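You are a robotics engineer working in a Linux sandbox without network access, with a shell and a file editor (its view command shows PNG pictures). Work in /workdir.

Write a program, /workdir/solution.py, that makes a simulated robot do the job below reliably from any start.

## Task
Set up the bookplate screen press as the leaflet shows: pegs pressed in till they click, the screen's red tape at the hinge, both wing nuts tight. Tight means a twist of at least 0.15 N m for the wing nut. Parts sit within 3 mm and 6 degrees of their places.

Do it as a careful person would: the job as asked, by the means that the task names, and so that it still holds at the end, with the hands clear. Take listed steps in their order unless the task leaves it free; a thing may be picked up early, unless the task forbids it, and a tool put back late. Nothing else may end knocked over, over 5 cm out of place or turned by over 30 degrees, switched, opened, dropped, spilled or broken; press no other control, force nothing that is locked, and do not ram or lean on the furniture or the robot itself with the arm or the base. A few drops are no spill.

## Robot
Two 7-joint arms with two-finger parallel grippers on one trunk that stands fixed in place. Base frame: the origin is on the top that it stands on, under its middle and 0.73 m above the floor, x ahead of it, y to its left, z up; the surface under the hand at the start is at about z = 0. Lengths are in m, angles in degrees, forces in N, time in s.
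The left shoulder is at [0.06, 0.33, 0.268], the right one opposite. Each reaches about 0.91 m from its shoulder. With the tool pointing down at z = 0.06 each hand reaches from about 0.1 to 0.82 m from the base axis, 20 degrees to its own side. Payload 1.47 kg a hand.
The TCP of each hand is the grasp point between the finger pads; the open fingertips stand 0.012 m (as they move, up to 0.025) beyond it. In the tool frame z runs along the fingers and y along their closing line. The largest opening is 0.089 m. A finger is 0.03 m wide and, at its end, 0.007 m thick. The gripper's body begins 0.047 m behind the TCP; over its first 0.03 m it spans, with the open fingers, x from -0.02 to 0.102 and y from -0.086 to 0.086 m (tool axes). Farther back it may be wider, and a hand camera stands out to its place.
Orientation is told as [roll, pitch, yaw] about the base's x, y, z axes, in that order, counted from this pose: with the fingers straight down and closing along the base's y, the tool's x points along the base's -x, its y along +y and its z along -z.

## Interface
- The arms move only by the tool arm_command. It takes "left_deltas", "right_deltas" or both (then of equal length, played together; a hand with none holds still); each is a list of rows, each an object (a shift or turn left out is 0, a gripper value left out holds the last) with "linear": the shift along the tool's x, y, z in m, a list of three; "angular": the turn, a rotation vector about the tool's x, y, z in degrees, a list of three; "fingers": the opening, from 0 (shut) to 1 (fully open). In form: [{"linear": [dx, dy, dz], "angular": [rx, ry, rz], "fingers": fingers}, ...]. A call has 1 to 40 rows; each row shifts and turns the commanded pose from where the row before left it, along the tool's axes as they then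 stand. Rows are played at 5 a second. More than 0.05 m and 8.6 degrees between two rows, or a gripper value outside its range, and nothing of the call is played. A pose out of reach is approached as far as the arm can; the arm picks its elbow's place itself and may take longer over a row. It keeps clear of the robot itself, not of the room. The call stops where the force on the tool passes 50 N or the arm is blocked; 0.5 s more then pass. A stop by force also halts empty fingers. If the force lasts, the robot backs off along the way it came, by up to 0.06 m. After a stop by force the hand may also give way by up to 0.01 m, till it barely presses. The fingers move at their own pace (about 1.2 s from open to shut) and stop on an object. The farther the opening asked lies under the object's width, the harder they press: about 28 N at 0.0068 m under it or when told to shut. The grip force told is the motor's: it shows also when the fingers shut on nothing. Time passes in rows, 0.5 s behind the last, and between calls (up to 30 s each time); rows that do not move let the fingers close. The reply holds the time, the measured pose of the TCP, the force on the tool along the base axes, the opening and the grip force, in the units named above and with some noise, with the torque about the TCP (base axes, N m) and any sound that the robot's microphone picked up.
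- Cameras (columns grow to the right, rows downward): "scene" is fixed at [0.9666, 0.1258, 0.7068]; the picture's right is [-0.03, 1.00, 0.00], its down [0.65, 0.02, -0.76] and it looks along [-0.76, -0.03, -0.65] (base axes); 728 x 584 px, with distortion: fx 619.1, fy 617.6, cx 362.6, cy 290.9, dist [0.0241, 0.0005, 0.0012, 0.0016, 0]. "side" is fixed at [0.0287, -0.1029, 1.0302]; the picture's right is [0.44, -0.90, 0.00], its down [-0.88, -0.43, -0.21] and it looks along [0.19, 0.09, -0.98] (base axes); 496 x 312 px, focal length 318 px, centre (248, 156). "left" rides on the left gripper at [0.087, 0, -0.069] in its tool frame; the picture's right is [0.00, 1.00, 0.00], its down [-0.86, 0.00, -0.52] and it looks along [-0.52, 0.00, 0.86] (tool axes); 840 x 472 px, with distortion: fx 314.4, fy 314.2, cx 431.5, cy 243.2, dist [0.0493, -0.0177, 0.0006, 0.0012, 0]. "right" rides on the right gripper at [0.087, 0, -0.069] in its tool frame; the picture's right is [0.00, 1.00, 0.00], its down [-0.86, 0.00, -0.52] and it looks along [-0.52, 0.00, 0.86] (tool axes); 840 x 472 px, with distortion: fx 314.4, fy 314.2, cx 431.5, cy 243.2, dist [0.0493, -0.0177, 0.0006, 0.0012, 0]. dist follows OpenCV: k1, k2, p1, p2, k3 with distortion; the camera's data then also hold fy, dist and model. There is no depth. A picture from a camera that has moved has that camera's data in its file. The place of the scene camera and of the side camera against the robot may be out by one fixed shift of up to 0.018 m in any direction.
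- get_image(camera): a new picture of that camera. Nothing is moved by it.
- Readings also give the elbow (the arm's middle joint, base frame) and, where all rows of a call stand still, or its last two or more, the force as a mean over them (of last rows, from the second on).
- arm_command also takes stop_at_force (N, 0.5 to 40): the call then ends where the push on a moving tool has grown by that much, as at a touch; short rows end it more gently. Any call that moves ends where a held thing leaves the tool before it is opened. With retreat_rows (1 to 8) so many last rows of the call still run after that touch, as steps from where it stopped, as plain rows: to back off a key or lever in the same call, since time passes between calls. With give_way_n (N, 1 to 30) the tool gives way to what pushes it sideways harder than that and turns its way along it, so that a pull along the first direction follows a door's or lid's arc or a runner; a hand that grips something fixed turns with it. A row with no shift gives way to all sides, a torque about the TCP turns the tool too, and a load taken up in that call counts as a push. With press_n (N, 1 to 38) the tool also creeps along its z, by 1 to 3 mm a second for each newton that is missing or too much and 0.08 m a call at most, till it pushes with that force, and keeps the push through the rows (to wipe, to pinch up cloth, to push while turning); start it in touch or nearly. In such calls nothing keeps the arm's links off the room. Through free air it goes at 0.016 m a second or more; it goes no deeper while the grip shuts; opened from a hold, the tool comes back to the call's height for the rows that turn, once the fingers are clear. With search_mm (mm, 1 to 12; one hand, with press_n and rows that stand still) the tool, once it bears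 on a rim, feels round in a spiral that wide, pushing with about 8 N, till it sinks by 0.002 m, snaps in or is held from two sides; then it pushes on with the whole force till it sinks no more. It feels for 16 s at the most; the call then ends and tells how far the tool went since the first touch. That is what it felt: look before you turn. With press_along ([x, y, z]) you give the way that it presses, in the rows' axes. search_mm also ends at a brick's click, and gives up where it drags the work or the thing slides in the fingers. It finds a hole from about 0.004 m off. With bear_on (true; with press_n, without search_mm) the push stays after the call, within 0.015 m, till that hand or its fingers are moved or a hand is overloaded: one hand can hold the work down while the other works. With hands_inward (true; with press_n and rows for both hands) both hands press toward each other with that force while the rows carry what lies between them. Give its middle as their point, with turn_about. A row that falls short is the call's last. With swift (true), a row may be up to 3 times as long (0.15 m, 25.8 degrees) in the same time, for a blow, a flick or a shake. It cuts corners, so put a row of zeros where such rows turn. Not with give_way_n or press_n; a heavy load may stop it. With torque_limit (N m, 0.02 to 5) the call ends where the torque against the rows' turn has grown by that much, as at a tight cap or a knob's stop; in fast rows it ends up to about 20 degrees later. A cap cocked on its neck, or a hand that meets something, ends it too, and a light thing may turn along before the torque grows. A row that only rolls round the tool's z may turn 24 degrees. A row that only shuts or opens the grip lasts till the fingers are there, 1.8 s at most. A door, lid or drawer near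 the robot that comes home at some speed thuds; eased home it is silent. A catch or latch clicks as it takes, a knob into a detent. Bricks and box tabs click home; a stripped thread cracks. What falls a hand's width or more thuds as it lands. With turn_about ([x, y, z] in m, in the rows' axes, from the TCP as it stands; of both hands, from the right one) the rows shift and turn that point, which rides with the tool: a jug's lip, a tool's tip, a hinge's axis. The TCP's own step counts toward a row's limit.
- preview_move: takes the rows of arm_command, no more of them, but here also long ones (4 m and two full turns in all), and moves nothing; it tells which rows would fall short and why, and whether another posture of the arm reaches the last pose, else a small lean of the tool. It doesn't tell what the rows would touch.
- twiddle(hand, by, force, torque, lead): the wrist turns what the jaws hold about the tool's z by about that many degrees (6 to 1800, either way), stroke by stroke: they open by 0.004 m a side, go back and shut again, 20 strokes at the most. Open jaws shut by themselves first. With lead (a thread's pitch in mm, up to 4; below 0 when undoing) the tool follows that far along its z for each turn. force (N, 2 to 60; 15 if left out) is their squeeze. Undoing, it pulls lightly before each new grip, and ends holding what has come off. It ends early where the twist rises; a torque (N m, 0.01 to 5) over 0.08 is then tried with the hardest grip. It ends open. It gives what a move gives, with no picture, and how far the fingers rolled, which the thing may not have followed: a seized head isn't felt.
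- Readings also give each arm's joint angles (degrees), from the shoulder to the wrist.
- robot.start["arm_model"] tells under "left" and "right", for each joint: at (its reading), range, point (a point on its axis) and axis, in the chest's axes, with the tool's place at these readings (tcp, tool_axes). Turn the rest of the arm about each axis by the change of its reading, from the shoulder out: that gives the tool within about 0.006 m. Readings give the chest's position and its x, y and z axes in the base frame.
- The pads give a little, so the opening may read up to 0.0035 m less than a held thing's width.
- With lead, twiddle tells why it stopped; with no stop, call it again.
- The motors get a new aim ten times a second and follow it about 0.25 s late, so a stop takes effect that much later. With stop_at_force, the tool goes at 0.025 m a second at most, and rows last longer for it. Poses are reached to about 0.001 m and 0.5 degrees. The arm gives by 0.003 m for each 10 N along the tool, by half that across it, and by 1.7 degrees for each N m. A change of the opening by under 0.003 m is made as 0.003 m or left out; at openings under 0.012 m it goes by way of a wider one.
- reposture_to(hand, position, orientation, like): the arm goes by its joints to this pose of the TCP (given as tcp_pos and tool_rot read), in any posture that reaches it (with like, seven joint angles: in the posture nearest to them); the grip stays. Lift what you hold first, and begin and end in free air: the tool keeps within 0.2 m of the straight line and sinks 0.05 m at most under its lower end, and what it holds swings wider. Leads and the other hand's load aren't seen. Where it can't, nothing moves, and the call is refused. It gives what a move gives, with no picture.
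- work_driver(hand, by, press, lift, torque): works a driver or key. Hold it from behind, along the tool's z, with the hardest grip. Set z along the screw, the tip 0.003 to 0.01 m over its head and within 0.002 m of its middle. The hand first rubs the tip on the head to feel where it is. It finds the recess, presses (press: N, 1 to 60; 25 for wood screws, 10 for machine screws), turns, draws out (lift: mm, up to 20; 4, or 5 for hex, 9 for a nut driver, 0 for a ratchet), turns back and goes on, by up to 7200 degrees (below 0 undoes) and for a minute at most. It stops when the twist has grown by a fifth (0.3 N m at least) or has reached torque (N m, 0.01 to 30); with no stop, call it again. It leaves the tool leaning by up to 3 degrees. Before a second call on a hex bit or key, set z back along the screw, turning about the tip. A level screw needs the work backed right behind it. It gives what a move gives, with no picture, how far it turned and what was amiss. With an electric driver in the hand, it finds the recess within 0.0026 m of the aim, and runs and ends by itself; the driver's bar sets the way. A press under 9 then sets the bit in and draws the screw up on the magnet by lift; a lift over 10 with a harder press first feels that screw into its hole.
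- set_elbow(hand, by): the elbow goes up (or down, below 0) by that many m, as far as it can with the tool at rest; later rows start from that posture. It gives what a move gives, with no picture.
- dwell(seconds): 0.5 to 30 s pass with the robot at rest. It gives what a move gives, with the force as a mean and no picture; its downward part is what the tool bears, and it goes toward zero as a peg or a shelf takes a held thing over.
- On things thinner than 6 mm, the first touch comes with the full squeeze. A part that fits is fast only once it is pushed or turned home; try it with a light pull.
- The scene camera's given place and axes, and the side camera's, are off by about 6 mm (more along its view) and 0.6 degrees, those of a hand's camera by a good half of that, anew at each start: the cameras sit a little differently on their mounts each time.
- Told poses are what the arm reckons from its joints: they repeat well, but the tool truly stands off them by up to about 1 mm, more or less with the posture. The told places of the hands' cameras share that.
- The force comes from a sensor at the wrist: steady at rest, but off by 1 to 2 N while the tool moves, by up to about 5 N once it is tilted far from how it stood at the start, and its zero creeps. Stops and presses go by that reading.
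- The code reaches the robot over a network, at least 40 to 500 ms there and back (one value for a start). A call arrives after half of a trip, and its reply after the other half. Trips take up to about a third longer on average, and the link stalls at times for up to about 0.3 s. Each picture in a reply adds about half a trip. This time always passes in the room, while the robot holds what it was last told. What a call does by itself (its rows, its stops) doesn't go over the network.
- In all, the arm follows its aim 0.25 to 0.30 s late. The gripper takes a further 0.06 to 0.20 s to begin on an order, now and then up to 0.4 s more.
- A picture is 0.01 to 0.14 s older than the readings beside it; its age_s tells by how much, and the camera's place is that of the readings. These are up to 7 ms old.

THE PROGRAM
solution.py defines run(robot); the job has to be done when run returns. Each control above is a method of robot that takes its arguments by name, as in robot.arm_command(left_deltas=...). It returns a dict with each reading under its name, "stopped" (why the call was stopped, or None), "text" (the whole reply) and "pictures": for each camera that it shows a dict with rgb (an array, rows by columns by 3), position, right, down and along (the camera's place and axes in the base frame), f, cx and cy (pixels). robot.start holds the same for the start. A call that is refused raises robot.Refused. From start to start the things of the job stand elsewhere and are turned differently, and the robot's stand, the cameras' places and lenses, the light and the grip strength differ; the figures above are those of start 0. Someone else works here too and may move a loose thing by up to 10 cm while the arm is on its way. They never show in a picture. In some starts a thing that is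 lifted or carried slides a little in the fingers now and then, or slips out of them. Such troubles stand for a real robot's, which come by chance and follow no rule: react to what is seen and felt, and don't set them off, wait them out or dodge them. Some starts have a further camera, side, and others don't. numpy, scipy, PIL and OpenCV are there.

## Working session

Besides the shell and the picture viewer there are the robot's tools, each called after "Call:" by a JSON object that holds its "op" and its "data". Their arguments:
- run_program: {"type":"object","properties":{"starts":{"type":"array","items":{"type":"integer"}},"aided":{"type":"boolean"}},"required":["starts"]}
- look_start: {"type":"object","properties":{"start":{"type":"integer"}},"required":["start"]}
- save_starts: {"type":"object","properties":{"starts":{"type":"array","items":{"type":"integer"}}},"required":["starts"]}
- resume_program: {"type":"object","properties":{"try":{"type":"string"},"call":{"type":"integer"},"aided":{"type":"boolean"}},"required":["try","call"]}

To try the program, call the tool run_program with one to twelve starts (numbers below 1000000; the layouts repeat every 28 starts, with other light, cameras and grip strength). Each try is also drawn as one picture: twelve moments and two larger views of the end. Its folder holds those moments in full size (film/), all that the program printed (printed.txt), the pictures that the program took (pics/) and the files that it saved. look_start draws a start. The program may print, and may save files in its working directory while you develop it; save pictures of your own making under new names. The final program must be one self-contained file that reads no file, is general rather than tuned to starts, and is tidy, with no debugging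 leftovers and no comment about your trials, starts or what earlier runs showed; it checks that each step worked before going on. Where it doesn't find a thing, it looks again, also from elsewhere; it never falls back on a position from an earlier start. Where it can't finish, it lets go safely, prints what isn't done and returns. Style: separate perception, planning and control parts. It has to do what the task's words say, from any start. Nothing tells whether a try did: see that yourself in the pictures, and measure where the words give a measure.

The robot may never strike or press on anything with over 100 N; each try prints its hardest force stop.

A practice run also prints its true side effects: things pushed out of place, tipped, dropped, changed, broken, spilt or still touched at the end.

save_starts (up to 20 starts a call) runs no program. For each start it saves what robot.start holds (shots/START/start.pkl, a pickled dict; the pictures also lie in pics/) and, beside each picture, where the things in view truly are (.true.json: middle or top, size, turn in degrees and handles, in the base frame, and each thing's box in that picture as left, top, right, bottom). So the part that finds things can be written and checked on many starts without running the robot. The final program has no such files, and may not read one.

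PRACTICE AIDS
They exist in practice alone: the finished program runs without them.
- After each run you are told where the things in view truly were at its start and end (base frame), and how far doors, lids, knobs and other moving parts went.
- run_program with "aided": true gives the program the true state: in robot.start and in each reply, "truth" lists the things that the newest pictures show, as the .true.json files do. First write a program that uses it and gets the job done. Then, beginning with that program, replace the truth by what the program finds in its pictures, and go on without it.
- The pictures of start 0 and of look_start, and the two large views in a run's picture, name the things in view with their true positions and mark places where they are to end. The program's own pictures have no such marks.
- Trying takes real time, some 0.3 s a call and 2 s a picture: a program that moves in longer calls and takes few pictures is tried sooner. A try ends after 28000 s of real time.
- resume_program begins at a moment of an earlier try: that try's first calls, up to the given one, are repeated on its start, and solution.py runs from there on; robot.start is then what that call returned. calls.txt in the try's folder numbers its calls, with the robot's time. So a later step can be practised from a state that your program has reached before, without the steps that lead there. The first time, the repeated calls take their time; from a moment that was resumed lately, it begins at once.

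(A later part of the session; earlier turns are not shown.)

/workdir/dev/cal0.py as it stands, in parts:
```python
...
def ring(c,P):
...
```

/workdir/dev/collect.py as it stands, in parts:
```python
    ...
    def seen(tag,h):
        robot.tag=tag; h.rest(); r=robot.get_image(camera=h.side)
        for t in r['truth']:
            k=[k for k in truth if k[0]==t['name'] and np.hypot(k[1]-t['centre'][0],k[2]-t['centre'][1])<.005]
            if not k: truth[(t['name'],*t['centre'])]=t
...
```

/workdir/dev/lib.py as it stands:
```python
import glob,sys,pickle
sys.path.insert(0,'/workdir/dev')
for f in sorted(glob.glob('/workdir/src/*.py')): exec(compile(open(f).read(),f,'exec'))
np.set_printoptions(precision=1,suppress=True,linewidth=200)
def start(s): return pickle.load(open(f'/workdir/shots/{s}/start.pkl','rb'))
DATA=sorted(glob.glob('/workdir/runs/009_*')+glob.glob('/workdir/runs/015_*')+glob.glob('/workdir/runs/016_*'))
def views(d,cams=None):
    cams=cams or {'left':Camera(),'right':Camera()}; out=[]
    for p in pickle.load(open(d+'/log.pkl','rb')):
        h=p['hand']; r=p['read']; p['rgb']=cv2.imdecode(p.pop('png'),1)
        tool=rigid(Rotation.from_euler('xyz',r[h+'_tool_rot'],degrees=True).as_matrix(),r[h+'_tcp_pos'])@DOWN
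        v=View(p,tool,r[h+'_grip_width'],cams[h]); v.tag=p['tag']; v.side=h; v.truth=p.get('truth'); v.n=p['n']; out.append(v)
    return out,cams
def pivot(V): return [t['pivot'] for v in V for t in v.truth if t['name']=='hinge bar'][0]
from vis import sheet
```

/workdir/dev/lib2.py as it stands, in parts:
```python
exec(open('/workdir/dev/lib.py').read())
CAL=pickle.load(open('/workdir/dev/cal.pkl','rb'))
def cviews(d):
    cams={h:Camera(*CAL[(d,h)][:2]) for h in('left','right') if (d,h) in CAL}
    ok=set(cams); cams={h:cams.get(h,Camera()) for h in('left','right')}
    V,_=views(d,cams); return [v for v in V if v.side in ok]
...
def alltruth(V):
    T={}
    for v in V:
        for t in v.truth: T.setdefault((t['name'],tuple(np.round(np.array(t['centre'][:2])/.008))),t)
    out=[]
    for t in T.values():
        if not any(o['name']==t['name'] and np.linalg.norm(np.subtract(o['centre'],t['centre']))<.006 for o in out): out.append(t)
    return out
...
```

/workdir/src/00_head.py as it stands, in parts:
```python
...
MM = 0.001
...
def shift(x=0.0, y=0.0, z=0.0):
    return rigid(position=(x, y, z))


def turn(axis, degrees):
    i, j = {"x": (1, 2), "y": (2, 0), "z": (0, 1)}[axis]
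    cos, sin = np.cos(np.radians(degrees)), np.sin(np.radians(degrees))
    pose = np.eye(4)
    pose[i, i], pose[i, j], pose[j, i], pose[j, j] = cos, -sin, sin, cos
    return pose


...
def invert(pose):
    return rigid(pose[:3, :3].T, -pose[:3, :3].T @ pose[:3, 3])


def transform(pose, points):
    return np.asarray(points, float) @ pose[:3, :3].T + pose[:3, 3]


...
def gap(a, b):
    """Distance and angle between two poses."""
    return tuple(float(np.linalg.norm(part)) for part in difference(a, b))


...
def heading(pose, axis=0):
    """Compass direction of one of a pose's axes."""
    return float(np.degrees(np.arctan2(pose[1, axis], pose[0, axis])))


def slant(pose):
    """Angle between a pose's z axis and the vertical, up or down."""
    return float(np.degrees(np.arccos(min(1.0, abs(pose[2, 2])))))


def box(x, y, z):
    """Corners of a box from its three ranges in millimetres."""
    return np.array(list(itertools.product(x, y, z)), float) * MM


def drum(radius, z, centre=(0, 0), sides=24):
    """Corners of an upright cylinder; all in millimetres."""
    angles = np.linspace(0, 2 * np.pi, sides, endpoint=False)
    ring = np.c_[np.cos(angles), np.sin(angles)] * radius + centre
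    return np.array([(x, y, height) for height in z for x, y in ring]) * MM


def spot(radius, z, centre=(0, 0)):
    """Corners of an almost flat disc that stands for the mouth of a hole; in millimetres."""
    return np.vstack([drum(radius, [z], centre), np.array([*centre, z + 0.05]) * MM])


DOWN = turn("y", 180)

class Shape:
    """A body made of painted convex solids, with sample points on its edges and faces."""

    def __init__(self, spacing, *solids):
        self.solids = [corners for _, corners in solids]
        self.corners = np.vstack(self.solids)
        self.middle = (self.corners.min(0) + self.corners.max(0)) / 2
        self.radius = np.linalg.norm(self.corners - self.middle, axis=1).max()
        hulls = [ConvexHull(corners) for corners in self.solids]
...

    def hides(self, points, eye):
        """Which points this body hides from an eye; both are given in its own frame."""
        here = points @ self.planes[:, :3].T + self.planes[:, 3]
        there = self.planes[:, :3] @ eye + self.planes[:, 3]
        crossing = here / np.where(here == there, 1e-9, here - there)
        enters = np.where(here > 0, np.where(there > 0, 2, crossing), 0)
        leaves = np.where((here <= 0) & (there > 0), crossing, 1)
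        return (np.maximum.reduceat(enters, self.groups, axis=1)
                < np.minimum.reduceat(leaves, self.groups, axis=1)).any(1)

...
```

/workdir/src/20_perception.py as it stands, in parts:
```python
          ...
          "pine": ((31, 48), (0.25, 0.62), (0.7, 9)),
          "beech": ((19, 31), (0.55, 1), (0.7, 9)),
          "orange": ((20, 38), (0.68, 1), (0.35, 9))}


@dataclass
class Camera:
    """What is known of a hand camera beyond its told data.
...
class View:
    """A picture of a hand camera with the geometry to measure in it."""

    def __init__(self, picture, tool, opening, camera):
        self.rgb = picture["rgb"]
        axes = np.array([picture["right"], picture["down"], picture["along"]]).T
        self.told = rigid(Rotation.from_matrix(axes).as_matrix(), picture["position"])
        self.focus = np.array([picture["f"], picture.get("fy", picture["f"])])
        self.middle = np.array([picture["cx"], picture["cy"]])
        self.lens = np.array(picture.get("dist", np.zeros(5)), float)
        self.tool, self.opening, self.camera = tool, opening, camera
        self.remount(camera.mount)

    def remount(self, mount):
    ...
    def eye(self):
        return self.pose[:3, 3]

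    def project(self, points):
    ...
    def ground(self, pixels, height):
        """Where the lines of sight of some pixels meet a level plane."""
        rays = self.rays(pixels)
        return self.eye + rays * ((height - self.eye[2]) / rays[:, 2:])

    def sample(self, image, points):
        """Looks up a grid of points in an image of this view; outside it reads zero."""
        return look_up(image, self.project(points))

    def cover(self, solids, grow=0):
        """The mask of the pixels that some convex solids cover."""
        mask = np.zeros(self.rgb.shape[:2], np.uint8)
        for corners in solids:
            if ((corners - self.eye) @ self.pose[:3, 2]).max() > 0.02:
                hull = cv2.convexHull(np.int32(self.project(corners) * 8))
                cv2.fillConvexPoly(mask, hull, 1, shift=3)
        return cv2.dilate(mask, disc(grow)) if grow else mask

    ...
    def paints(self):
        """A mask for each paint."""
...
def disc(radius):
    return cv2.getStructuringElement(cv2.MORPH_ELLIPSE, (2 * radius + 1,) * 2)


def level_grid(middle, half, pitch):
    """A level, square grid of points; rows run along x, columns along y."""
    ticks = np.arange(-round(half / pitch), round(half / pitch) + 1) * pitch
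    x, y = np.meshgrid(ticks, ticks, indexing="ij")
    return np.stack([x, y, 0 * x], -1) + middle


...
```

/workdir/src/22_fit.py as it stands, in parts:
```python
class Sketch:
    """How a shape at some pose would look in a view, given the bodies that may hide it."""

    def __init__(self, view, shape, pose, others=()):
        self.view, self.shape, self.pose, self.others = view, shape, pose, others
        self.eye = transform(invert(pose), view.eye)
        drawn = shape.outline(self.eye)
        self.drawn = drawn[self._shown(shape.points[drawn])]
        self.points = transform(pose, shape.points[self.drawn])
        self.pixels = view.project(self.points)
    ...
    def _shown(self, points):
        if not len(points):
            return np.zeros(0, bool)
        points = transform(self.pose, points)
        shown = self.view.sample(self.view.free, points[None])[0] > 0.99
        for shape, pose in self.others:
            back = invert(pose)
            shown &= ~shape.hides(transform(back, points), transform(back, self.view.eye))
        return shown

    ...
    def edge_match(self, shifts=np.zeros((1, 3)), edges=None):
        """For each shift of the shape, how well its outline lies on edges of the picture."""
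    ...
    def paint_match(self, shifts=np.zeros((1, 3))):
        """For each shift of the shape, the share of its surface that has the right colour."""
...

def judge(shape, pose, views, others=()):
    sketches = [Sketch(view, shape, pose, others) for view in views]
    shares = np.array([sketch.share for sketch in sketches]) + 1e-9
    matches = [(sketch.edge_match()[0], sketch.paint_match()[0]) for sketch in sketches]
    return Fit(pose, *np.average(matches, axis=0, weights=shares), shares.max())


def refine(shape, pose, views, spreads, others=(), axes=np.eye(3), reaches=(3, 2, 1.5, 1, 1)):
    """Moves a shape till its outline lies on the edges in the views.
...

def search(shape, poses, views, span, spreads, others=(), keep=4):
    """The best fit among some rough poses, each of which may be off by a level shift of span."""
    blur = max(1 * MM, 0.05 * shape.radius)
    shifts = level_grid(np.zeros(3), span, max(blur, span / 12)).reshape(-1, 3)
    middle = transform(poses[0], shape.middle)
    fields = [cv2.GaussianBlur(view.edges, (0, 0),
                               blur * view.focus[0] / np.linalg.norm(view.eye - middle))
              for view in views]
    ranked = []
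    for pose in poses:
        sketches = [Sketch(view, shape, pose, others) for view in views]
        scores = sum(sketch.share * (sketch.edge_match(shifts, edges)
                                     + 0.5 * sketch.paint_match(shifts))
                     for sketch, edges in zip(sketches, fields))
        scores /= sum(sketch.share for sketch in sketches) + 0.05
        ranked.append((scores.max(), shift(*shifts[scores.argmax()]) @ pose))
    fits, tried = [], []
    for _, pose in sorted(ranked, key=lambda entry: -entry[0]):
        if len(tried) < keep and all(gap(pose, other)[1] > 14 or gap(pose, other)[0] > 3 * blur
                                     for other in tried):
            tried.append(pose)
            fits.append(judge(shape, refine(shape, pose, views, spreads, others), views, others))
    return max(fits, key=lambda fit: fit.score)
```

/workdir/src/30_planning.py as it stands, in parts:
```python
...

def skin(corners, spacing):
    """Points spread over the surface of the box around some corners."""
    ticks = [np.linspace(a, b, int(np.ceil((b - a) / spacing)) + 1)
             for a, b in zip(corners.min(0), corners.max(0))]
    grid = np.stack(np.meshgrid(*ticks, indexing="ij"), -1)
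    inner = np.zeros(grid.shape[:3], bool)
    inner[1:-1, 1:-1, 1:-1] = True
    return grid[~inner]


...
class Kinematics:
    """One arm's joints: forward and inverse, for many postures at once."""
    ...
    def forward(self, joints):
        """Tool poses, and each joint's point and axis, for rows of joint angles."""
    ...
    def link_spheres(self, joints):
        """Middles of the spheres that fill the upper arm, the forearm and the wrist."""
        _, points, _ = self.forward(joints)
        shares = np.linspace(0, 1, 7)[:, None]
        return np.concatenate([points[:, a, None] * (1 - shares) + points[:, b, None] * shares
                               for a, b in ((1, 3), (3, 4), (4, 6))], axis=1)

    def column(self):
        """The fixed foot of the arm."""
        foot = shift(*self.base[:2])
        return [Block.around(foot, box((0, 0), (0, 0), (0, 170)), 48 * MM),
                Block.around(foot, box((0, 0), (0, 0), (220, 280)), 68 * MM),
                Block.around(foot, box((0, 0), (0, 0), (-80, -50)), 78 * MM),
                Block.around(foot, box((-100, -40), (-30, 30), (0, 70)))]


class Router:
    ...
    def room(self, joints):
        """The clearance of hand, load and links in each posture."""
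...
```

View /tmp/a.png

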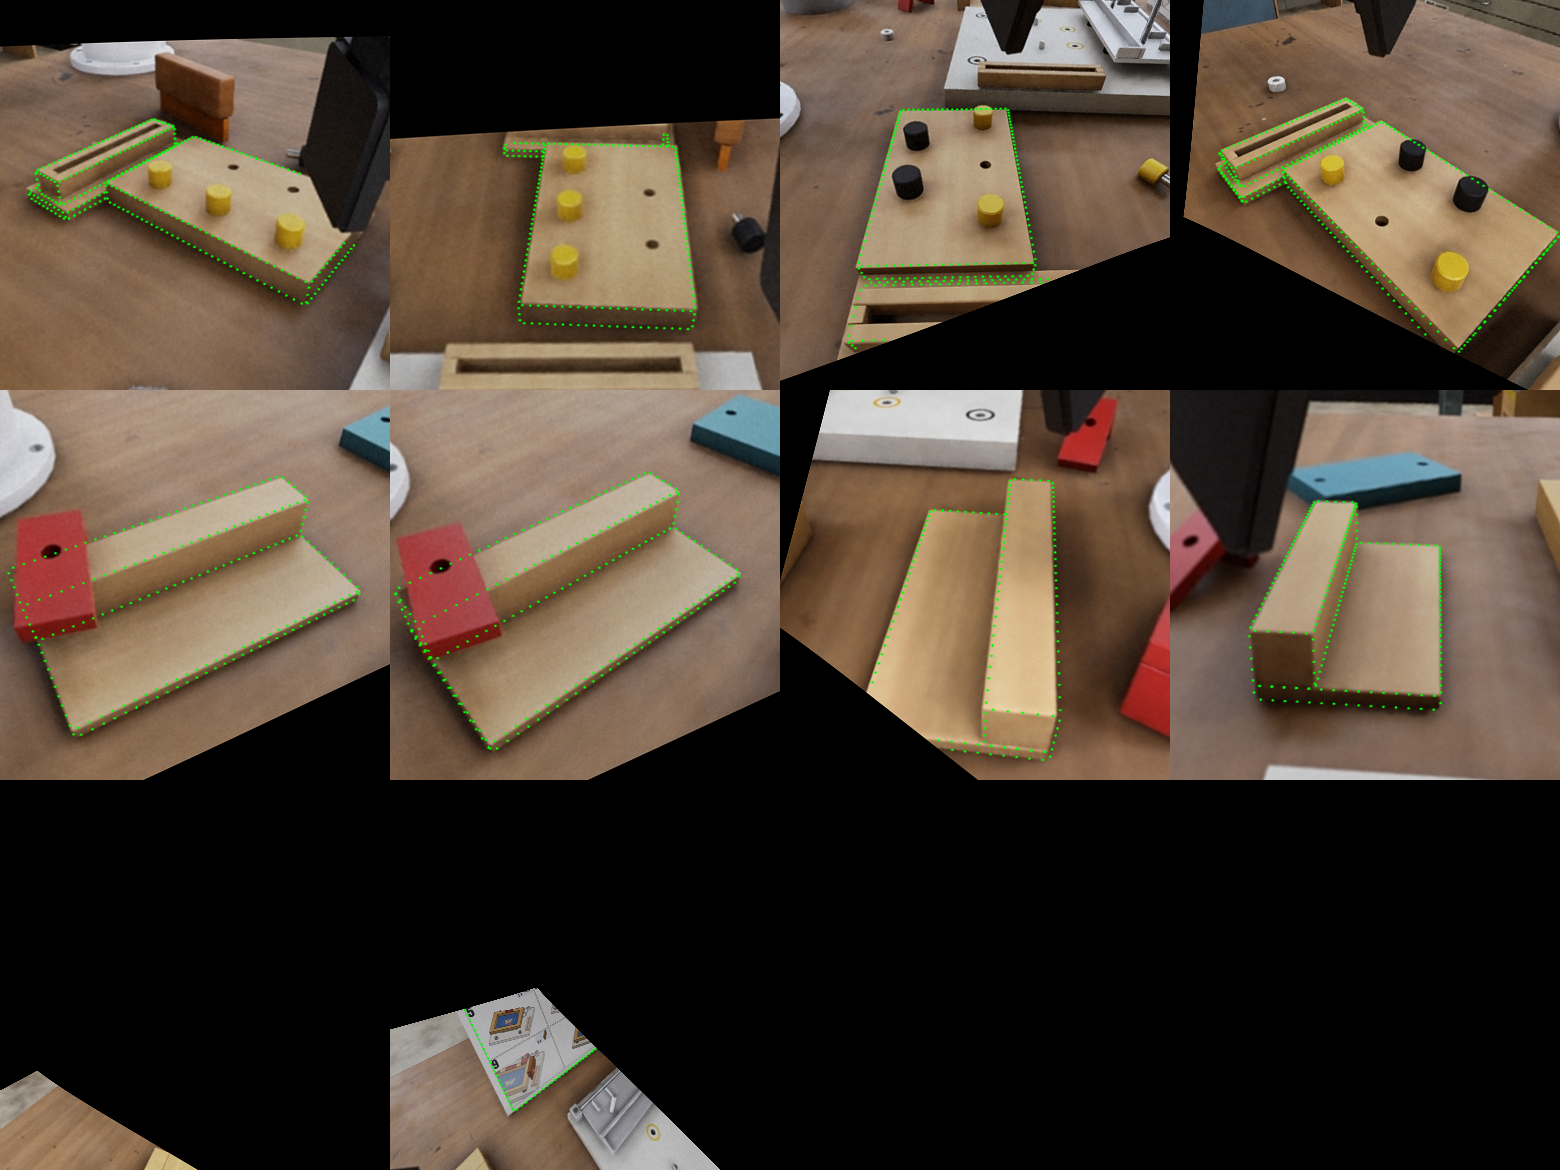

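```bash
cd /workdir; python3 - <<'E'
import re
p=open('src/30_planning.py').read()
a=p.index('@dataclass\nclass Block'); b=p.index('def skin(')
p=p[:a]+p[b:]
open('src/30_planning.py','w').write(p)
s=open('src/00_head.py').read()
s=s.replace('''class Shape:''','''@dataclass(eq=False)
class Block:
    """An obstacle: a box with rounded edges, given by its middle's pose and its half sizes."""
    pose: np.ndarray
    half: np.ndarray
    radius: float = 0.0

    @classmethod
    def around(cls, pose, corners, radius=0.0):
        low, high = corners.min(0), corners.max(0)
        return cls(pose @ shift(*(low + high) / 2), (high - low) / 2, radius)

    def _local(self, points):
        return (points - self.pose[:3, 3]) @ self.pose[:3, :3]

    @property
    def corners(self):
        signs = np.array([row for row in itertools.product((-1, 0, 1), repeat=3) if any(row)])
        bulge = signs / np.linalg.norm(signs, axis=1, keepdims=True) * self.radius
        return transform(self.pose, signs * self.half + bulge)

    def distance(self, points):
        excess = np.abs(self._local(points)) - self.half
        outside = np.linalg.norm(np.maximum(excess, 0), axis=-1)
        return outside + np.minimum(excess.max(-1), 0) - self.radius

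    def hides(self, points, eye):
        """Which points this block hides from an eye."""
        points, half = self._local(points), self.half + 0.8 * self.radius
        rays = self._local(eye) - points + 1e-12
        near, far = (-half - points) / rays, (half - points) / rays
        return (np.maximum(np.minimum(near, far).max(1), 0.01)
                < np.minimum(np.maximum(near, far).min(1), 1))


class Shape:''')
s=s.replace('''    def hides(self, points, eye):
        """Which points this body hides''','''    def blocks(self, pose):
        return [Block.around(pose, corners) for corners in self.solids
                if np.ptp(corners[:, 2]) > 0.4 * MM]

    def hides(self, points, eye):
        """Which points this body hides''')
open('src/00_head.py','w').write(s)

f=open('src/22_fit.py').read()
f=f.replace('''        for shape, pose in self.others:
            back = invert(pose)
            shown &= ~shape.hides(transform(back, points), transform(back, self.view.eye))
''','''        for block in self.others:
            shown &= ~block.hides(points, self.view.eye)
''').replace("given the bodies that may hide it","given the blocks that may hide it")
f=f.replace('''def judge(''','''def in_the_way(blocks, views, middle, radius):
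    """Those blocks that may hide a ball from one of the views."""
    lines = np.vstack([np.linspace(middle, view.eye, 30) for view in views])
    return [block for block in blocks if block.distance(lines).min() < radius + 5 * MM]


def judge(''')
a=f.index('def search(')
f=f[:a]+'''def search(shape, guesses, views, span, others=(), keep=4):
    """The best fit among some guesses, each a pose that may be off by a level shift of span,
    with its spreads."""
    blur = max(1 * MM, 0.05 * shape.radius)
    shifts = level_grid(np.zeros(3), span, max(blur, span / 12)).reshape(-1, 3)
    middle = transform(guesses[0][0], shape.middle)
    others = in_the_way(others, views, middle, shape.radius + span)
    blurs = [blur * view.focus[0] / np.linalg.norm(view.eye - middle) for view in views]
    fields = [cv2.GaussianBlur(view.edges, (0, 0), width) for view, width in zip(views, blurs)]
    ranked = []
    for pose, spreads in guesses:
        sketches = [Sketch(view, shape, pose, others) for view in views]
        scores = sum(sketch.share * (sketch.edge_match(shifts, edges)
                                     + 0.5 * sketch.paint_match(shifts))
                     for sketch, edges in zip(sketches, fields))
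        scores /= sum(sketch.share for sketch in sketches) + 0.05
        ranked.append((scores.max(), shift(*shifts[scores.argmax()]) @ pose, spreads))
    reaches = np.geomspace(max(3, *blurs), 0.9, 6)
    fits, tried = [], []
    for _, pose, spreads in sorted(ranked, key=lambda entry: -entry[0]):
        if len(tried) < keep and all(gap(pose, other)[1] > 24 or gap(pose, other)[0] > 10 * MM
                                     for other in tried):
            tried.append(pose)
            pose = refine(shape, pose, views, spreads, others, reaches=reaches)
            fits.append(judge(shape, pose, views, others))
    return max(fits, key=lambda fit: fit.score)
'''
open('src/22_fit.py','w').write(f)
E
cat > src/10_shapes.py <<'E'


# ======================================================================================
# Dimensions
# ======================================================================================

# ---- The robot

MAX_OPENING = 89 * MM
PAD_HALF_WIDTH = 15.5 * MM
CAMERA_SEAT = np.array([87, 0, -69]) * MM
HAND_BOXES = [box((-24, 24), (-53, 53), (-65, -42)),
              box((-37, 37), (-55, 55), (-150, -65)),
              box((72, 103), (-18, 18), (-112, -61)),
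              box((37, 72), (-18, 18), (-130, -85))]
MAST = [Block.around(np.eye(4), box((-2, 2), (-2, 2), (-50, 0)), 47 * MM),
        Block.around(np.eye(4), box((-100, 70), (-25, 25), (88, 108))),
        Block.around(np.eye(4), box((-32, 32), (-32, 32), (30, 90))),
        Block.around(shift(z=0.1) @ turn("y", -12), box((-18, 18), (-16, 16), (0, 900)))]
TABLE = Block.around(np.eye(4), box((-500, 1000), (-1000, 1000), (-100, 0)))


def finger_reach(opening):
    """How far the fingertips stand beyond the TCP; they swing on 55 mm links."""
    return 25.4 * MM - 55 * MM + np.sqrt((55 * MM) ** 2 - (opening / 2 - 9 * MM) ** 2)


def finger_boxes(opening):
    """Pad, backing and knuckle of both fingers in the tool frame."""
    side, tip = opening / 2 / MM, finger_reach(opening) / MM
    return [box(x, sign * (side + np.array(y)), tip + np.array(z))
            for x, y, z in (((-15.5, 15.5), (0, 7), (-42, 0)),
                            ((-9, 9), (7, 13), (-50, -8)),
                            ((-15, 15), (0, 19), (-70, -42)),
                            ((-12, 12), (19, 50 - side / 5), (-88, -56)))
            for sign in (1, -1)]


# ---- The press board. Its frame lies on the table under the middle of the hinge; x points from
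# the pegs to the hinge.

BOARD_TOP = 20 * MM
YELLOW_HOLES = np.array([(-85, 25, 20), (-85, -25, 20), (-122, 54, 20)]) * MM
BLACK_HOLES = np.array([(-187, 68, 20), (-187, -68, 20)]) * MM
RINGS = np.vstack([YELLOW_HOLES, BLACK_HOLES])
RING_RADIUS = 8.15 * MM
STUDS = np.array([(-32, 55, 0), (-32, -55, 0)]) * MM
SLOT = np.array([-132, -110, 20]) * MM
TABLE_TOP = box((-530, 270), (-610, 610), [0])


def board_shape():
    solids = [box((-212.2, 10.3), (-125.1, 105.2), (0, 19.9)),
              box((-65, -3), (-89, 89), (31, 34)),
              box((-46, -42.7), (-89, 89), (34, 43)),
              box((-183.8, -80.2), (-121, -99), (20, 32.1)),
              np.vstack([box((-178, -86), (-113.6, -106.4), [32.1]), SLOT + (0, 0, 12.2 * MM)])]
    for side in (1, -1):
        solids += [box((-65, -46), (side * 86, side * 89), (34, 43)),
                   box((-21.5, -6.5), (side * 39, side * 42), (34, 41)),
                   box((-21.5, -6.5), (side * 68, side * 71), (34, 41)),
                   box((-7, 7), (side * 90.2, side * 101), (20, 39.5)),
                   drum(2.8, (34, 84), (-32, side * 55), 12),
                   drum(2.8, (20, 26), (-122, side * 36), 12)]
    solids += [spot(radius, 20, ring[:2]) for ring in RINGS / MM for radius in (3, 7.1, 9.3)]
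    return Shape(3, *[(None, corners) for corners in solids])


BOARD = board_shape()

# ---- The leaflet. Its frame lies under the middle of its lower edge; x points away from the press.

LEAFLET_LEAN = turn("y", 30)
LEAFLET_HALF_WIDTH = 210 * MM


def leaflet_blocks(pose):
    return [Block.around(pose @ LEAFLET_LEAN, box((0, 90), (-210, 210), (0, 307))),
            Block.around(pose, box((0, 195), (-210, 210), (0, 8)))]
E
cat > src/12_parts.py <<'E'


# ---- The loose things

@dataclass(eq=False)
class Grasp:
    """A way to hold a part: the frame between the fingertips in the part's frame."""
    tips: np.ndarray
    width: float
    cost: float = 0.0

    @property
    def tool(self):
        return self.tips @ shift(z=-finger_reach(self.width))


def grasps(base, width, yaws=(0, 180), leans=(0,), cost=0.0):
    """The grasps at one place; base lies between the fingertips with its z toward the hand.

    A leaning pad keeps its lower corner level with the base and close to it.
    """
    found = []
    for yaw, lean in itertools.product(yaws, leans):
        corner = min(PAD_HALF_WIDTH, 2.5 * MM / np.tan(np.radians(abs(lean) + 1e-6)))
        tips = (base @ turn("z", yaw) @ shift(x=np.sign(lean) * corner) @ turn("y", lean)
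                @ shift(x=-np.sign(lean) * PAD_HALF_WIDTH) @ DOWN)
        found.append(Grasp(tips, width * MM, cost + abs(lean) / 50))
    return found


@dataclass(eq=False)
class Kind:
    """A kind of loose thing.

    paint:    the colour by which it is looked for
    rests:    its poses at rest over the table's origin
    period:   the least turn about its z that leaves it looking the same
    slack:    how far it may lie off such a pose, in height (mm) and in tilt (degrees)
    seats:    its places on the press, in the board's frame
    entry:    how far above a seat it begins to fit into or onto something
    puts:     grasps with which it can be set into a seat
    takes:    further grasps, which call for the other hand to take it over
    """
    name: str
    shape: Shape
    paint: str
    rests: list
    period: float = 360
    slack: tuple = (0.7, 1)
    seats: list = ()
    entry: float = 0.0
    puts: list = ()
    takes: list = ()

    @property
    def twins(self):
        """The turns that leave it looking the same."""
        return [turn("z", yaw) for yaw in np.arange(0, 360, self.period)]


def at(x=0.0, y=0.0, z=0.0):
    return shift(x * MM, y * MM, z * MM)


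ROUND = 15
ALL_ROUND = range(0, 360, ROUND)
LEANS = (0, -15, 15, -30, 30)
ON_ITS_SIDE = turn("x", 90)
UPSIDE_DOWN = turn("x", 180)
FROM_THE_SIDE = invert(ON_ITS_SIDE)


def peg(paint, radius, height, holes):
    """A peg's frame lies on its axis under its head."""
    shape = Shape(1.5, (paint, drum(radius, (0.2, height - 0.2))),
                  ("steel", drum(2.3, (-9.7, 0.2), sides=12)))
    shank = FROM_THE_SIDE @ turn("z", 90) @ at(x=17, z=-5)
    return Kind(f"{paint} peg", shape, paint, period=ROUND,
                rests=[at(z=14), at(z=radius) @ ON_ITS_SIDE, at(z=height) @ UPSIDE_DOWN],
                seats=[shift(*hole) for hole in holes], entry=10 * MM,
                puts=grasps(at(z=3), 2 * radius, ALL_ROUND, LEANS),
                takes=grasps(shank, 6) + grasps(at(z=-2) @ UPSIDE_DOWN, 6, ALL_ROUND))


def wing(side):
    contour = [(5, 0.6), (9.4, 1.8), (18, 10.4), (18.1, 18.5), (12, 19.4), (5, 11.6)]
    return np.array([(side * x, y, z) for x, z in contour for y in (-1.5, 1.5)]) * MM


YELLOW_PEG = peg("yellow", 7, 13, YELLOW_HOLES)
BLACK_PEG = peg("black", 8, 14, BLACK_HOLES)
PLATEN = Kind(
    "platen", Shape(3, ("teal", box((-29, 29), (-46, 46), (0.3, 11.7))),
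                    (None, spot(3.35, 11.7, (0, 36))), (None, spot(3.35, 11.7, (0, -36)))),
    "teal", [at()], period=180, seats=[at(-122, 0, 20)], entry=6 * MM,
    puts=grasps(at(z=3), 58, (90, 270), LEANS))
SCREEN = Kind(
    "screen", Shape(5, ("pine", box((55, 75), (-85, 85), (0.3, 19.7))),
                    ("pine", box((-75, -55), (-85, 85), (0.3, 19.7))),
                    ("pine", box((-55, 55), (65, 85), (0.3, 19.7))),
                    ("pine", box((-55, 55), (-85, -65), (0.3, 19.7))),
                    ("blue", box((-55, 55), (-65, 65), (0, 0.5))),
                    ("red", box((55, 72.8), (-22, 22), (19.7, 20)))),
    "blue", [at()], seats=[at(-122.6, 0, 34)], entry=9 * MM,
    puts=(grasps(at(0, 75, 4), 20) + grasps(at(0, -75, 4), 20)
          + grasps(at(-65, 0, 4), 20, (90, 270))))
JAW = Kind(
    "jaw", Shape(2, ("red", box((-31.8, 21.8), (-11.9, 11.9), (0.2, 7.8))),
                 ("red", box((14.2, 21.8), (-11.9, 11.9), (-19.8, 0.2))), (None, spot(3.5, 7.8))),
    "red", [at(z=12.8) @ turn("y", -23), at(z=26), at(z=12) @ ON_ITS_SIDE,
            at(z=12) @ FROM_THE_SIDE, at(z=8) @ UPSIDE_DOWN],
    slack=(2, 4), seats=[shift(*stud) @ at(z=54) for stud in STUDS], entry=30 * MM,
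    puts=grasps(at(z=1.7), 24, leans=LEANS))
SPACER = Kind(
    "spacer", Shape(1.5, ("white", drum(8.1, (0.75, 8.25))), (None, spot(3.25, 8.25))),
    "white", [at(), at(z=8) @ ON_ITS_SIDE], period=ROUND,
    seats=[shift(*stud) @ at(z=62) for stud in STUDS], entry=22 * MM,
    puts=grasps(at(z=2), 16, ALL_ROUND, LEANS))
NUT = Kind(
    "wing nut", Shape(1.5, ("steel", drum(6.8, (0.2, 10.8))), ("steel", wing(1)),
                      ("steel", wing(-1)), (None, spot(3.2, 10.8))),
    "steel", [at(), at(z=7) @ ON_ITS_SIDE, at(z=19.5) @ UPSIDE_DOWN], period=180,
    seats=[shift(*stud) @ at(z=71) for stud in STUDS], entry=13 * MM,
    puts=grasps(at(z=2), 14, leans=LEANS),
    takes=grasps(FROM_THE_SIDE @ turn("z", 90) @ at(x=-8, z=-5), 36))
SQUEEGEE = Kind(
    "squeegee", Shape(3, ("beech", np.vstack([box((-44.8, 44.8), (-8, 8), (22, 49.5)),
                                              box((-42, 42), (-5.2, 5.2), [52])])),
                      ("orange", box((-44.8, 44.8), (-2.9, 2.9), (0, 22)))),
    "orange", [at(), at(z=8) @ ON_ITS_SIDE], period=180, slack=(1.5, 3),
    seats=[shift(*SLOT)], entry=12 * MM,
    puts=[grasp for x in (0, -12, 12, -25, 25)
          for grasp in grasps(at(x, 0, 36), 16, leans=LEANS + (-45, 45), cost=abs(x) / 60)],
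    takes=[grasp for x in (-32, 32) for grasp in grasps(FROM_THE_SIDE @ at(x, -26, -5.5), 52)])
RACK = Kind("peg rack", Shape(5, ("pine", box((-90, 48), (-57, 29), (0, 14))),
                              ("pine", box((52, 90), (-54, 58), (0, 5))),
                              ("pine", box((61, 83), (-50, 54), (5, 21)))), "pine", [at()])
JAW_REST = Kind("jaw rest", Shape(5, ("pine", box((-62, 62), (-30, 30), (0, 6))),
                                  ("pine", box((-62, 62), (-30, -10), (6, 26)))), "pine", [at()])
STEPS = [YELLOW_PEG, BLACK_PEG, PLATEN, SCREEN, JAW, SPACER, NUT, SQUEEGEE]
E
python3 - <<'E'
s=open('/workdir/src/20_perception.py').read()
s=s.replace('"beech": ((19, 31), (0.55, 1), (0.7, 9))','"beech": ((17, 33), (0.35, 1), (0.15, 9))').replace('"orange": ((20, 38), (0.68, 1), (0.35, 9))','"orange": ((17, 38), (0.62, 1), (0.2, 9))')
s=s.replace('''        self.tool, self.opening, self.camera = tool, opening, camera
''','''        self.tool, self.opening, self.camera = tool, opening, camera
        self.robot = robot
''').replace("def __init__(self, picture, tool, opening, camera):","def __init__(self, picture, tool, opening, camera, robot=()):")
s=s.replace('''    """A picture of a hand camera with the geometry to measure in it."""''','''    """A picture of a hand camera with the geometry to measure in it.

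    robot lists the blocks of the robot's other parts as they stood at that moment.
    """''')
s=s.replace('''        for block in self.others:''','''        for block in self.others:''')
open('/workdir/src/20_perception.py','w').write(s)
E
cat > src/24_bench.py <<'E'


def locate_leaflet(views, board):
    """The leaflet's pose, from the border of its pale face against the table."""
    def contrast(poses, inner, outer):
        total = np.zeros(len(poses))
        points = np.array([transform(pose @ LEAFLET_LEAN, np.r_[inner, outer]) for pose in poses])
        for view in views:
            pale, free = (view.sample(mask, points).reshape(len(poses), 2, -1)
                          for mask in (view.paints["steel"], view.free))
            total += ((pale[:, 0] - pale[:, 1]) * free.min(1)).sum(1)
        return poses[total.argmax()]

    def lower_edge(z):
        return box([0], range(-120, 121, 10), [z])

    def side_edges(y):
        return box([0], (-y, y), range(5, 120, 6))

    half = LEAFLET_HALF_WIDTH / MM
    pose = contrast([board @ at(x) @ turn("z", yaw) for x in range(40, 110) for yaw in range(-5, 6)],
                    lower_edge(3), lower_edge(-2))
    return contrast([pose @ at(y=y) for y in range(-130, 131)],
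                    side_edges(half - 3), side_edges(half + 3))


@dataclass(eq=False)
class Thing:
    """A loose thing and where it was last seen."""
    kind: Kind
    pose: np.ndarray
    score: float = 0.0

    @property
    def middle(self):
        return transform(self.pose, self.kind.shape.middle)

    @property
    def blocks(self):
        return self.kind.shape.blocks(self.pose)


def fit_resting(kind, place, views, span, others):
    """The best fit of a thing that rests somehow near a place; place[2] is its support's height."""
    guesses = []
    for rest in kind.rests:
        upright = slant(rest) < 1
        period = 10 if upright and kind.period == ROUND else kind.period if upright else 360
        middle = transform(rest, kind.shape.middle) * (1, 1, 0)
        spreads = (5, 5, kind.slack[0], kind.slack[1], kind.slack[1], 8)
        guesses += [(shift(*place) @ turn("z", yaw) @ shift(*-middle) @ rest, spreads)
                    for yaw in range(0, int(period), 10)]
    return search(kind.shape, guesses, views, span, others)


class Bench:
    """What is known of the press, of the things round it and of the room."""
    LEAST_EDGE, LEAST_PAINT = 0.42, 0.3
    SEARCH_ORDER = [SCREEN, PLATEN, JAW, YELLOW_PEG, BLACK_PEG, RACK, JAW_REST, SPACER, NUT,
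                    SQUEEGEE]

    def __init__(self, board, leaflet):
        self.board, self.leaflet = board, leaflet_blocks(leaflet)
        self.table = transform(board, TABLE_TOP)
        self.walls = [Block.around(board, box((-40, 600), (-1000, -600), (0, 900))),
                      Block.around(board, box((270, 600), (-900, 900), (0, 900)))]
        self.loose, self.fitted = [], []

    def fitted_blocks(self):
        return [block for part in self.fitted
                for block in part.kind.shape.blocks(self.board @ part.pose)]

    def press_blocks(self):
        return BOARD.blocks(self.board) + self.fitted_blocks()

    def blocks(self, but=None):
        """Everything that stands on the table."""
        return (MAST + self.leaflet + self.press_blocks()
                + [block for thing in self.loose if thing is not but for block in thing.blocks])

    def missing(self, kind):
        """How many things of a kind are neither on the press nor known to lie somewhere."""
        return max(1, len(kind.seats)) - sum(t.kind is kind for t in self.loose + self.fitted)

    def plausible(self, fit):
        return fit.edge > self.LEAST_EDGE and fit.paint > self.LEAST_PAINT and fit.share > 0.4

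    def discover(self, views):
        """Looks in some views for all the things that are missing."""
        for by_colour in (True, False):
            for kind in self.SEARCH_ORDER:
                if self.missing(kind):
                    self._discover(kind, views, by_colour)

    def _discover(self, kind, views, by_colour):
        radius, found = kind.shape.radius, []
        seeds = sorted((seed for view in views for seed in self._seeds(kind, view, by_colour)),
                       key=lambda seed: seed[0])
        for _, place, view in seeds[:12]:
            if all(np.linalg.norm((thing.middle - place)[:2]) > radius or thing.score < 0.9
                   for thing in found):
                fit = fit_resting(kind, place, [view], 0.5 * radius + 3 * MM,
                                  self.blocks() + list(view.robot))
                if self.plausible(fit):
                    found.append(Thing(kind, fit.pose, fit.score * min(1.0, fit.share + 0.2)))
        for thing in sorted(found, key=lambda thing: -thing.score):
            if self.missing(kind) and all(
                    np.linalg.norm((thing.middle - other.middle)[:2]) > radius
                    for other in self.loose if other.kind is kind):
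                self.loose.append(thing)

    def _seeds(self, kind, view, by_colour):
        """Places of patches in a view that no known thing explains and that have the right size."""
        known = [thing for thing in self.loose if thing.kind.seats]
        covers = (MAST + self.leaflet + self.press_blocks() + list(view.robot)
                  + [block for thing in (known if by_colour else self.loose)
                     for block in thing.blocks])
        unexplained = (view.free & view.cover([self.table])
                       & (1 - view.cover([block.corners for block in covers], 3)))
        mask = view.paints[kind.paint] if by_colour else np.linalg.norm(view.edges, axis=2) > 0.5
        mask = cv2.morphologyEx(np.uint8(mask) & unexplained, cv2.MORPH_CLOSE, disc(3))
        height = transform(kind.rests[0], kind.shape.middle)[2]
        for contour in cv2.findContours(mask, cv2.RETR_EXTERNAL, cv2.CHAIN_APPROX_SIMPLE)[0]:
            if len(contour) > 3:
                rim = np.float32(view.ground(contour.astype(float), height)[:, :2])
                middle, sides, _ = cv2.minAreaRect(rim)
                size = np.hypot(*sides) / (2 * kind.shape.radius)
                if 0.4 < size < 1.9 and min(sides) > 0.15 * kind.shape.radius:
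                    place = np.r_[middle, 0]
                    yield np.linalg.norm(view.eye - place) + 0.2 * abs(size - 1), place, view
E
python3 - <<'E'
s=open('/workdir/src/20_perception.py').read()
s=s.replace('''        for corners in solids:
            if ((corners - self.eye) @ self.pose[:3, 2]).max() > 0.02:
                hull = cv2.convexHull(np.int32(self.project(corners) * 8))
                cv2.fillConvexPoly(mask, hull, 1, shift=3)
''','''        shares = np.linspace(0, 1, 9)[:, None, None, None]
        for corners in solids:
            if len(corners) <= 8:
                corners = (corners * shares + corners[:, None] * (1 - shares)).reshape(-1, 3)
            corners = corners[(corners - self.eye) @ self.pose[:3, 2] > 0.01]
            if len(corners) > 2:
                hull = cv2.convexHull(np.int32(self.project(corners) * 8))
                cv2.fillConvexPoly(mask, hull, 1, shift=3)
''')
open('/workdir/src/20_perception.py','w').write(s)
s=open('/workdir/src/00_head.py').read()
s=s.replace('''    def corners(self):
        signs''','''    def corners(self):
        if not self.radius:
            return transform(self.pose, box(*[(-1, 1)] * 3) / MM * self.half)
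        signs''')
open('/workdir/src/00_head.py','w').write(s)
s=open('/workdir/src/30_planning.py').read()
s=s.replace('''    def column(self):''','''    def blocks(self, joints, opening):
        """The whole arm as an obstacle."""
        tool = self.forward(joints)[0][0]
        return (self.column()
                + [Block(shift(*middle), np.zeros(3), self.LINK_RADIUS + 5 * MM)
                   for middle in self.link_spheres(joints)[0]]
                + [Block.around(tool, corners) for corners in HAND_BOXES + finger_boxes(opening)])

    def column(self):''')
open('/workdir/src/30_planning.py','w').write(s)
s=open('/workdir/dev/lib.py').read()
s=s.replace("v.tag=p['tag'];","v.robot=robot_blocks(r,h,d); v.read=r; v.tag=p['tag'];")
s+='''
_K={}
def robot_blocks(r,h,d):
    st=start(int(d.split('start')[-1])%28)
    K={s:_K.setdefault((d,s),None) or Kinematics(st,s) for s in('left','right')}; _K.update({(d,s):k for s,k in K.items()}); o='left' if h=='right' else 'right'
    return K[o].blocks(np.array(r[o+'_joint angles']),r[o+'_grip_width'])+K[h].column()
'''
open('/workdir/dev/lib.py','w').write(s)
E
cat > dev/t_find.py <<'E'
exec(open('/workdir/dev/lib2.py').read())
import time
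KN={'yellow':YELLOW_PEG,'black':BLACK_PEG,'platen':PLATEN,'screen':SCREEN,'clamp':JAW,'spacer':SPACER,'wing':NUT,'squeegee':SQUEEGEE,'rack':RACK,'jaw rest':JAW_REST}
for d in [d for d in DATA if (d,'right') in CAL and (len(sys.argv)<2 or d[-2:] in sys.argv[1:])]:
    A=cviews(d); V=[v for v in A if v.tag=='survey']; T=alltruth(A); B=CAL[(d,'left')][2]; t0=time.time()
    lf=locate_leaflet(V,B); t=[t for t in T if t['name']=='leaflet']
    print(d[-2:],'leaflet',((lf[:3,3]-t[0]['centre'])*1e3,heading(lf)-t[0]['yaw']-90) if t else '', '%.1fs'%(time.time()-t0))
    b=Bench(B,lf); b.discover(V); out=[]
    for th in b.loose:
        c=[t for t in T if any(k in t['name'] and K is th.kind for k,K in KN.items())]; t=min(c,key=lambda t:np.linalg.norm(th.middle-t['centre'])) if c else None
        e=np.linalg.norm(th.middle-t['centre'])*1e3 if t else 999; tilt=np.degrees(np.arccos(np.clip(th.pose[2,2],-1,1)))
        out.append('%s %.2f'%(th.kind.name,th.score)+(' ERR %.0f tilt %.0f/%s %s'%(e,tilt,t and t['tilt'],th.middle*1e3) if e>4 or abs(tilt-t['tilt'])>8 else ''))
    print('  ',', '.join(out),'MISSING',[(k.name,b.missing(k)) for k in b.SEARCH_ORDER if b.missing(k)],'%.1fs'%(time.time()-t0))
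E
python3 dev/t_find.py
```

```text
32 leaflet  0.3s
   screen 1.31, platen 1.40, jaw 1.35, jaw 1.32, yellow peg 1.30, yellow peg 1.27, yellow peg 1.08, black peg 1.11, black peg 1.06, peg rack 1.22, jaw rest 1.34, spacer 1.40, spacer 1.39, wing nut 1.04, squeegee 1.39 MISSING [('wing nut', 1)] 7.1s
33 leaflet (array([ -94.4,    1.8, -132.9]), -0.1770984080690141) 0.2s
   screen 1.31, platen 1.41, jaw 1.22, jaw 1.19, yellow peg 1.27, yellow peg 1.19, yellow peg 1.13, black peg 1.08, black peg 1.00, peg rack 1.17, jaw rest 1.08, spacer 1.32, spacer 1.21, wing nut 1.07, wing nut 1.02, squeegee 1.15 MISSING [] 6.7s
34 leaflet (array([ -94.9,   -1. , -133.3]), -0.08207937782174213) 0.3s
   screen 1.30, platen 1.41, jaw 1.41, jaw 1.26, yellow peg 1.31, yellow peg 1.28, yellow peg 1.18 ERR 14 tilt 0/90 [ 390.5 -370.9   15.5], black peg 1.12, black peg 1.07, peg rack 0.92 ERR 51 tilt 0/0 [ 245.3 -365.6   10.4], jaw rest 1.32, spacer 1.37, spacer 1.32, wing nut 1.10, wing nut 0.87, squeegee 1.23 MISSING [] 6.3s
36 leaflet (array([ -95. ,   -1.4, -133.2]), -0.0844669057519809) 0.3s
   screen 1.25, platen 1.44, jaw 1.31, jaw 1.29, yellow peg 1.30, yellow peg 1.23, yellow peg 1.12 ERR 12 tilt 0/90 [ 197.7 -214.1   15.5], black peg 1.13, black peg 1.06, peg rack 1.07, jaw rest 1.12, spacer 1.37, spacer 1.27, wing nut 1.04, wing nut 0.92, squeegee 1.23 MISSING [] 6.2s
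39 leaflet (array([ -94. ,   -0.4, -132.7]), 1.2194420094654248) 0.3s
   screen 1.30, platen 1.42, jaw 1.28, jaw 1.23, yellow peg 1.34, yellow peg 1.25, yellow peg 1.25, black peg 1.11, black peg 0.92, peg rack 1.11, jaw rest 1.39, spacer 1.40, spacer 1.37, wing nut 1.02, wing nut 0.90, squeegee 1.22 MISSING [] 6.2s
44 leaflet (array([ -96.3,   -0.5, -133.1]), 0.07200406983861285) 0.3s
   screen 1.24, platen 1.42, jaw 1.23, jaw 1.20, yellow peg 1.35, yellow peg 1.31, yellow peg 1.27, black peg 1.17, black peg 1.16, peg rack 1.13, jaw rest 1.23, spacer 1.36, spacer 1.12, wing nut 1.00, wing nut 0.96, squeegee 1.17 MISSING [] 6.4s
66 leaflet  0.3s
   screen 1.27, platen 1.38, jaw 1.29, jaw 1.26, yellow peg 1.12, yellow peg 1.09, yellow peg 1.01, black peg 1.15, black peg 1.11, peg rack 1.02, jaw rest 1.20, spacer 1.40, spacer 1.40, wing nut 0.99, wing nut 0.94, squeegee 1.31 MISSING [] 8.2s
69 leaflet  0.3s
   screen 1.27, platen 1.37, jaw 1.34, jaw 1.20, yellow peg 1.24, yellow peg 1.21, yellow peg 1.16, black peg 1.15, black peg 0.98, peg rack 1.10, jaw rest 1.29, spacer 1.33, spacer 0.90 ERR 59 tilt 90/0 [425.7 -66.9   8. ], wing nut 1.06, wing nut 0.96, squeegee 1.21 MISSING [] 7.4s
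```

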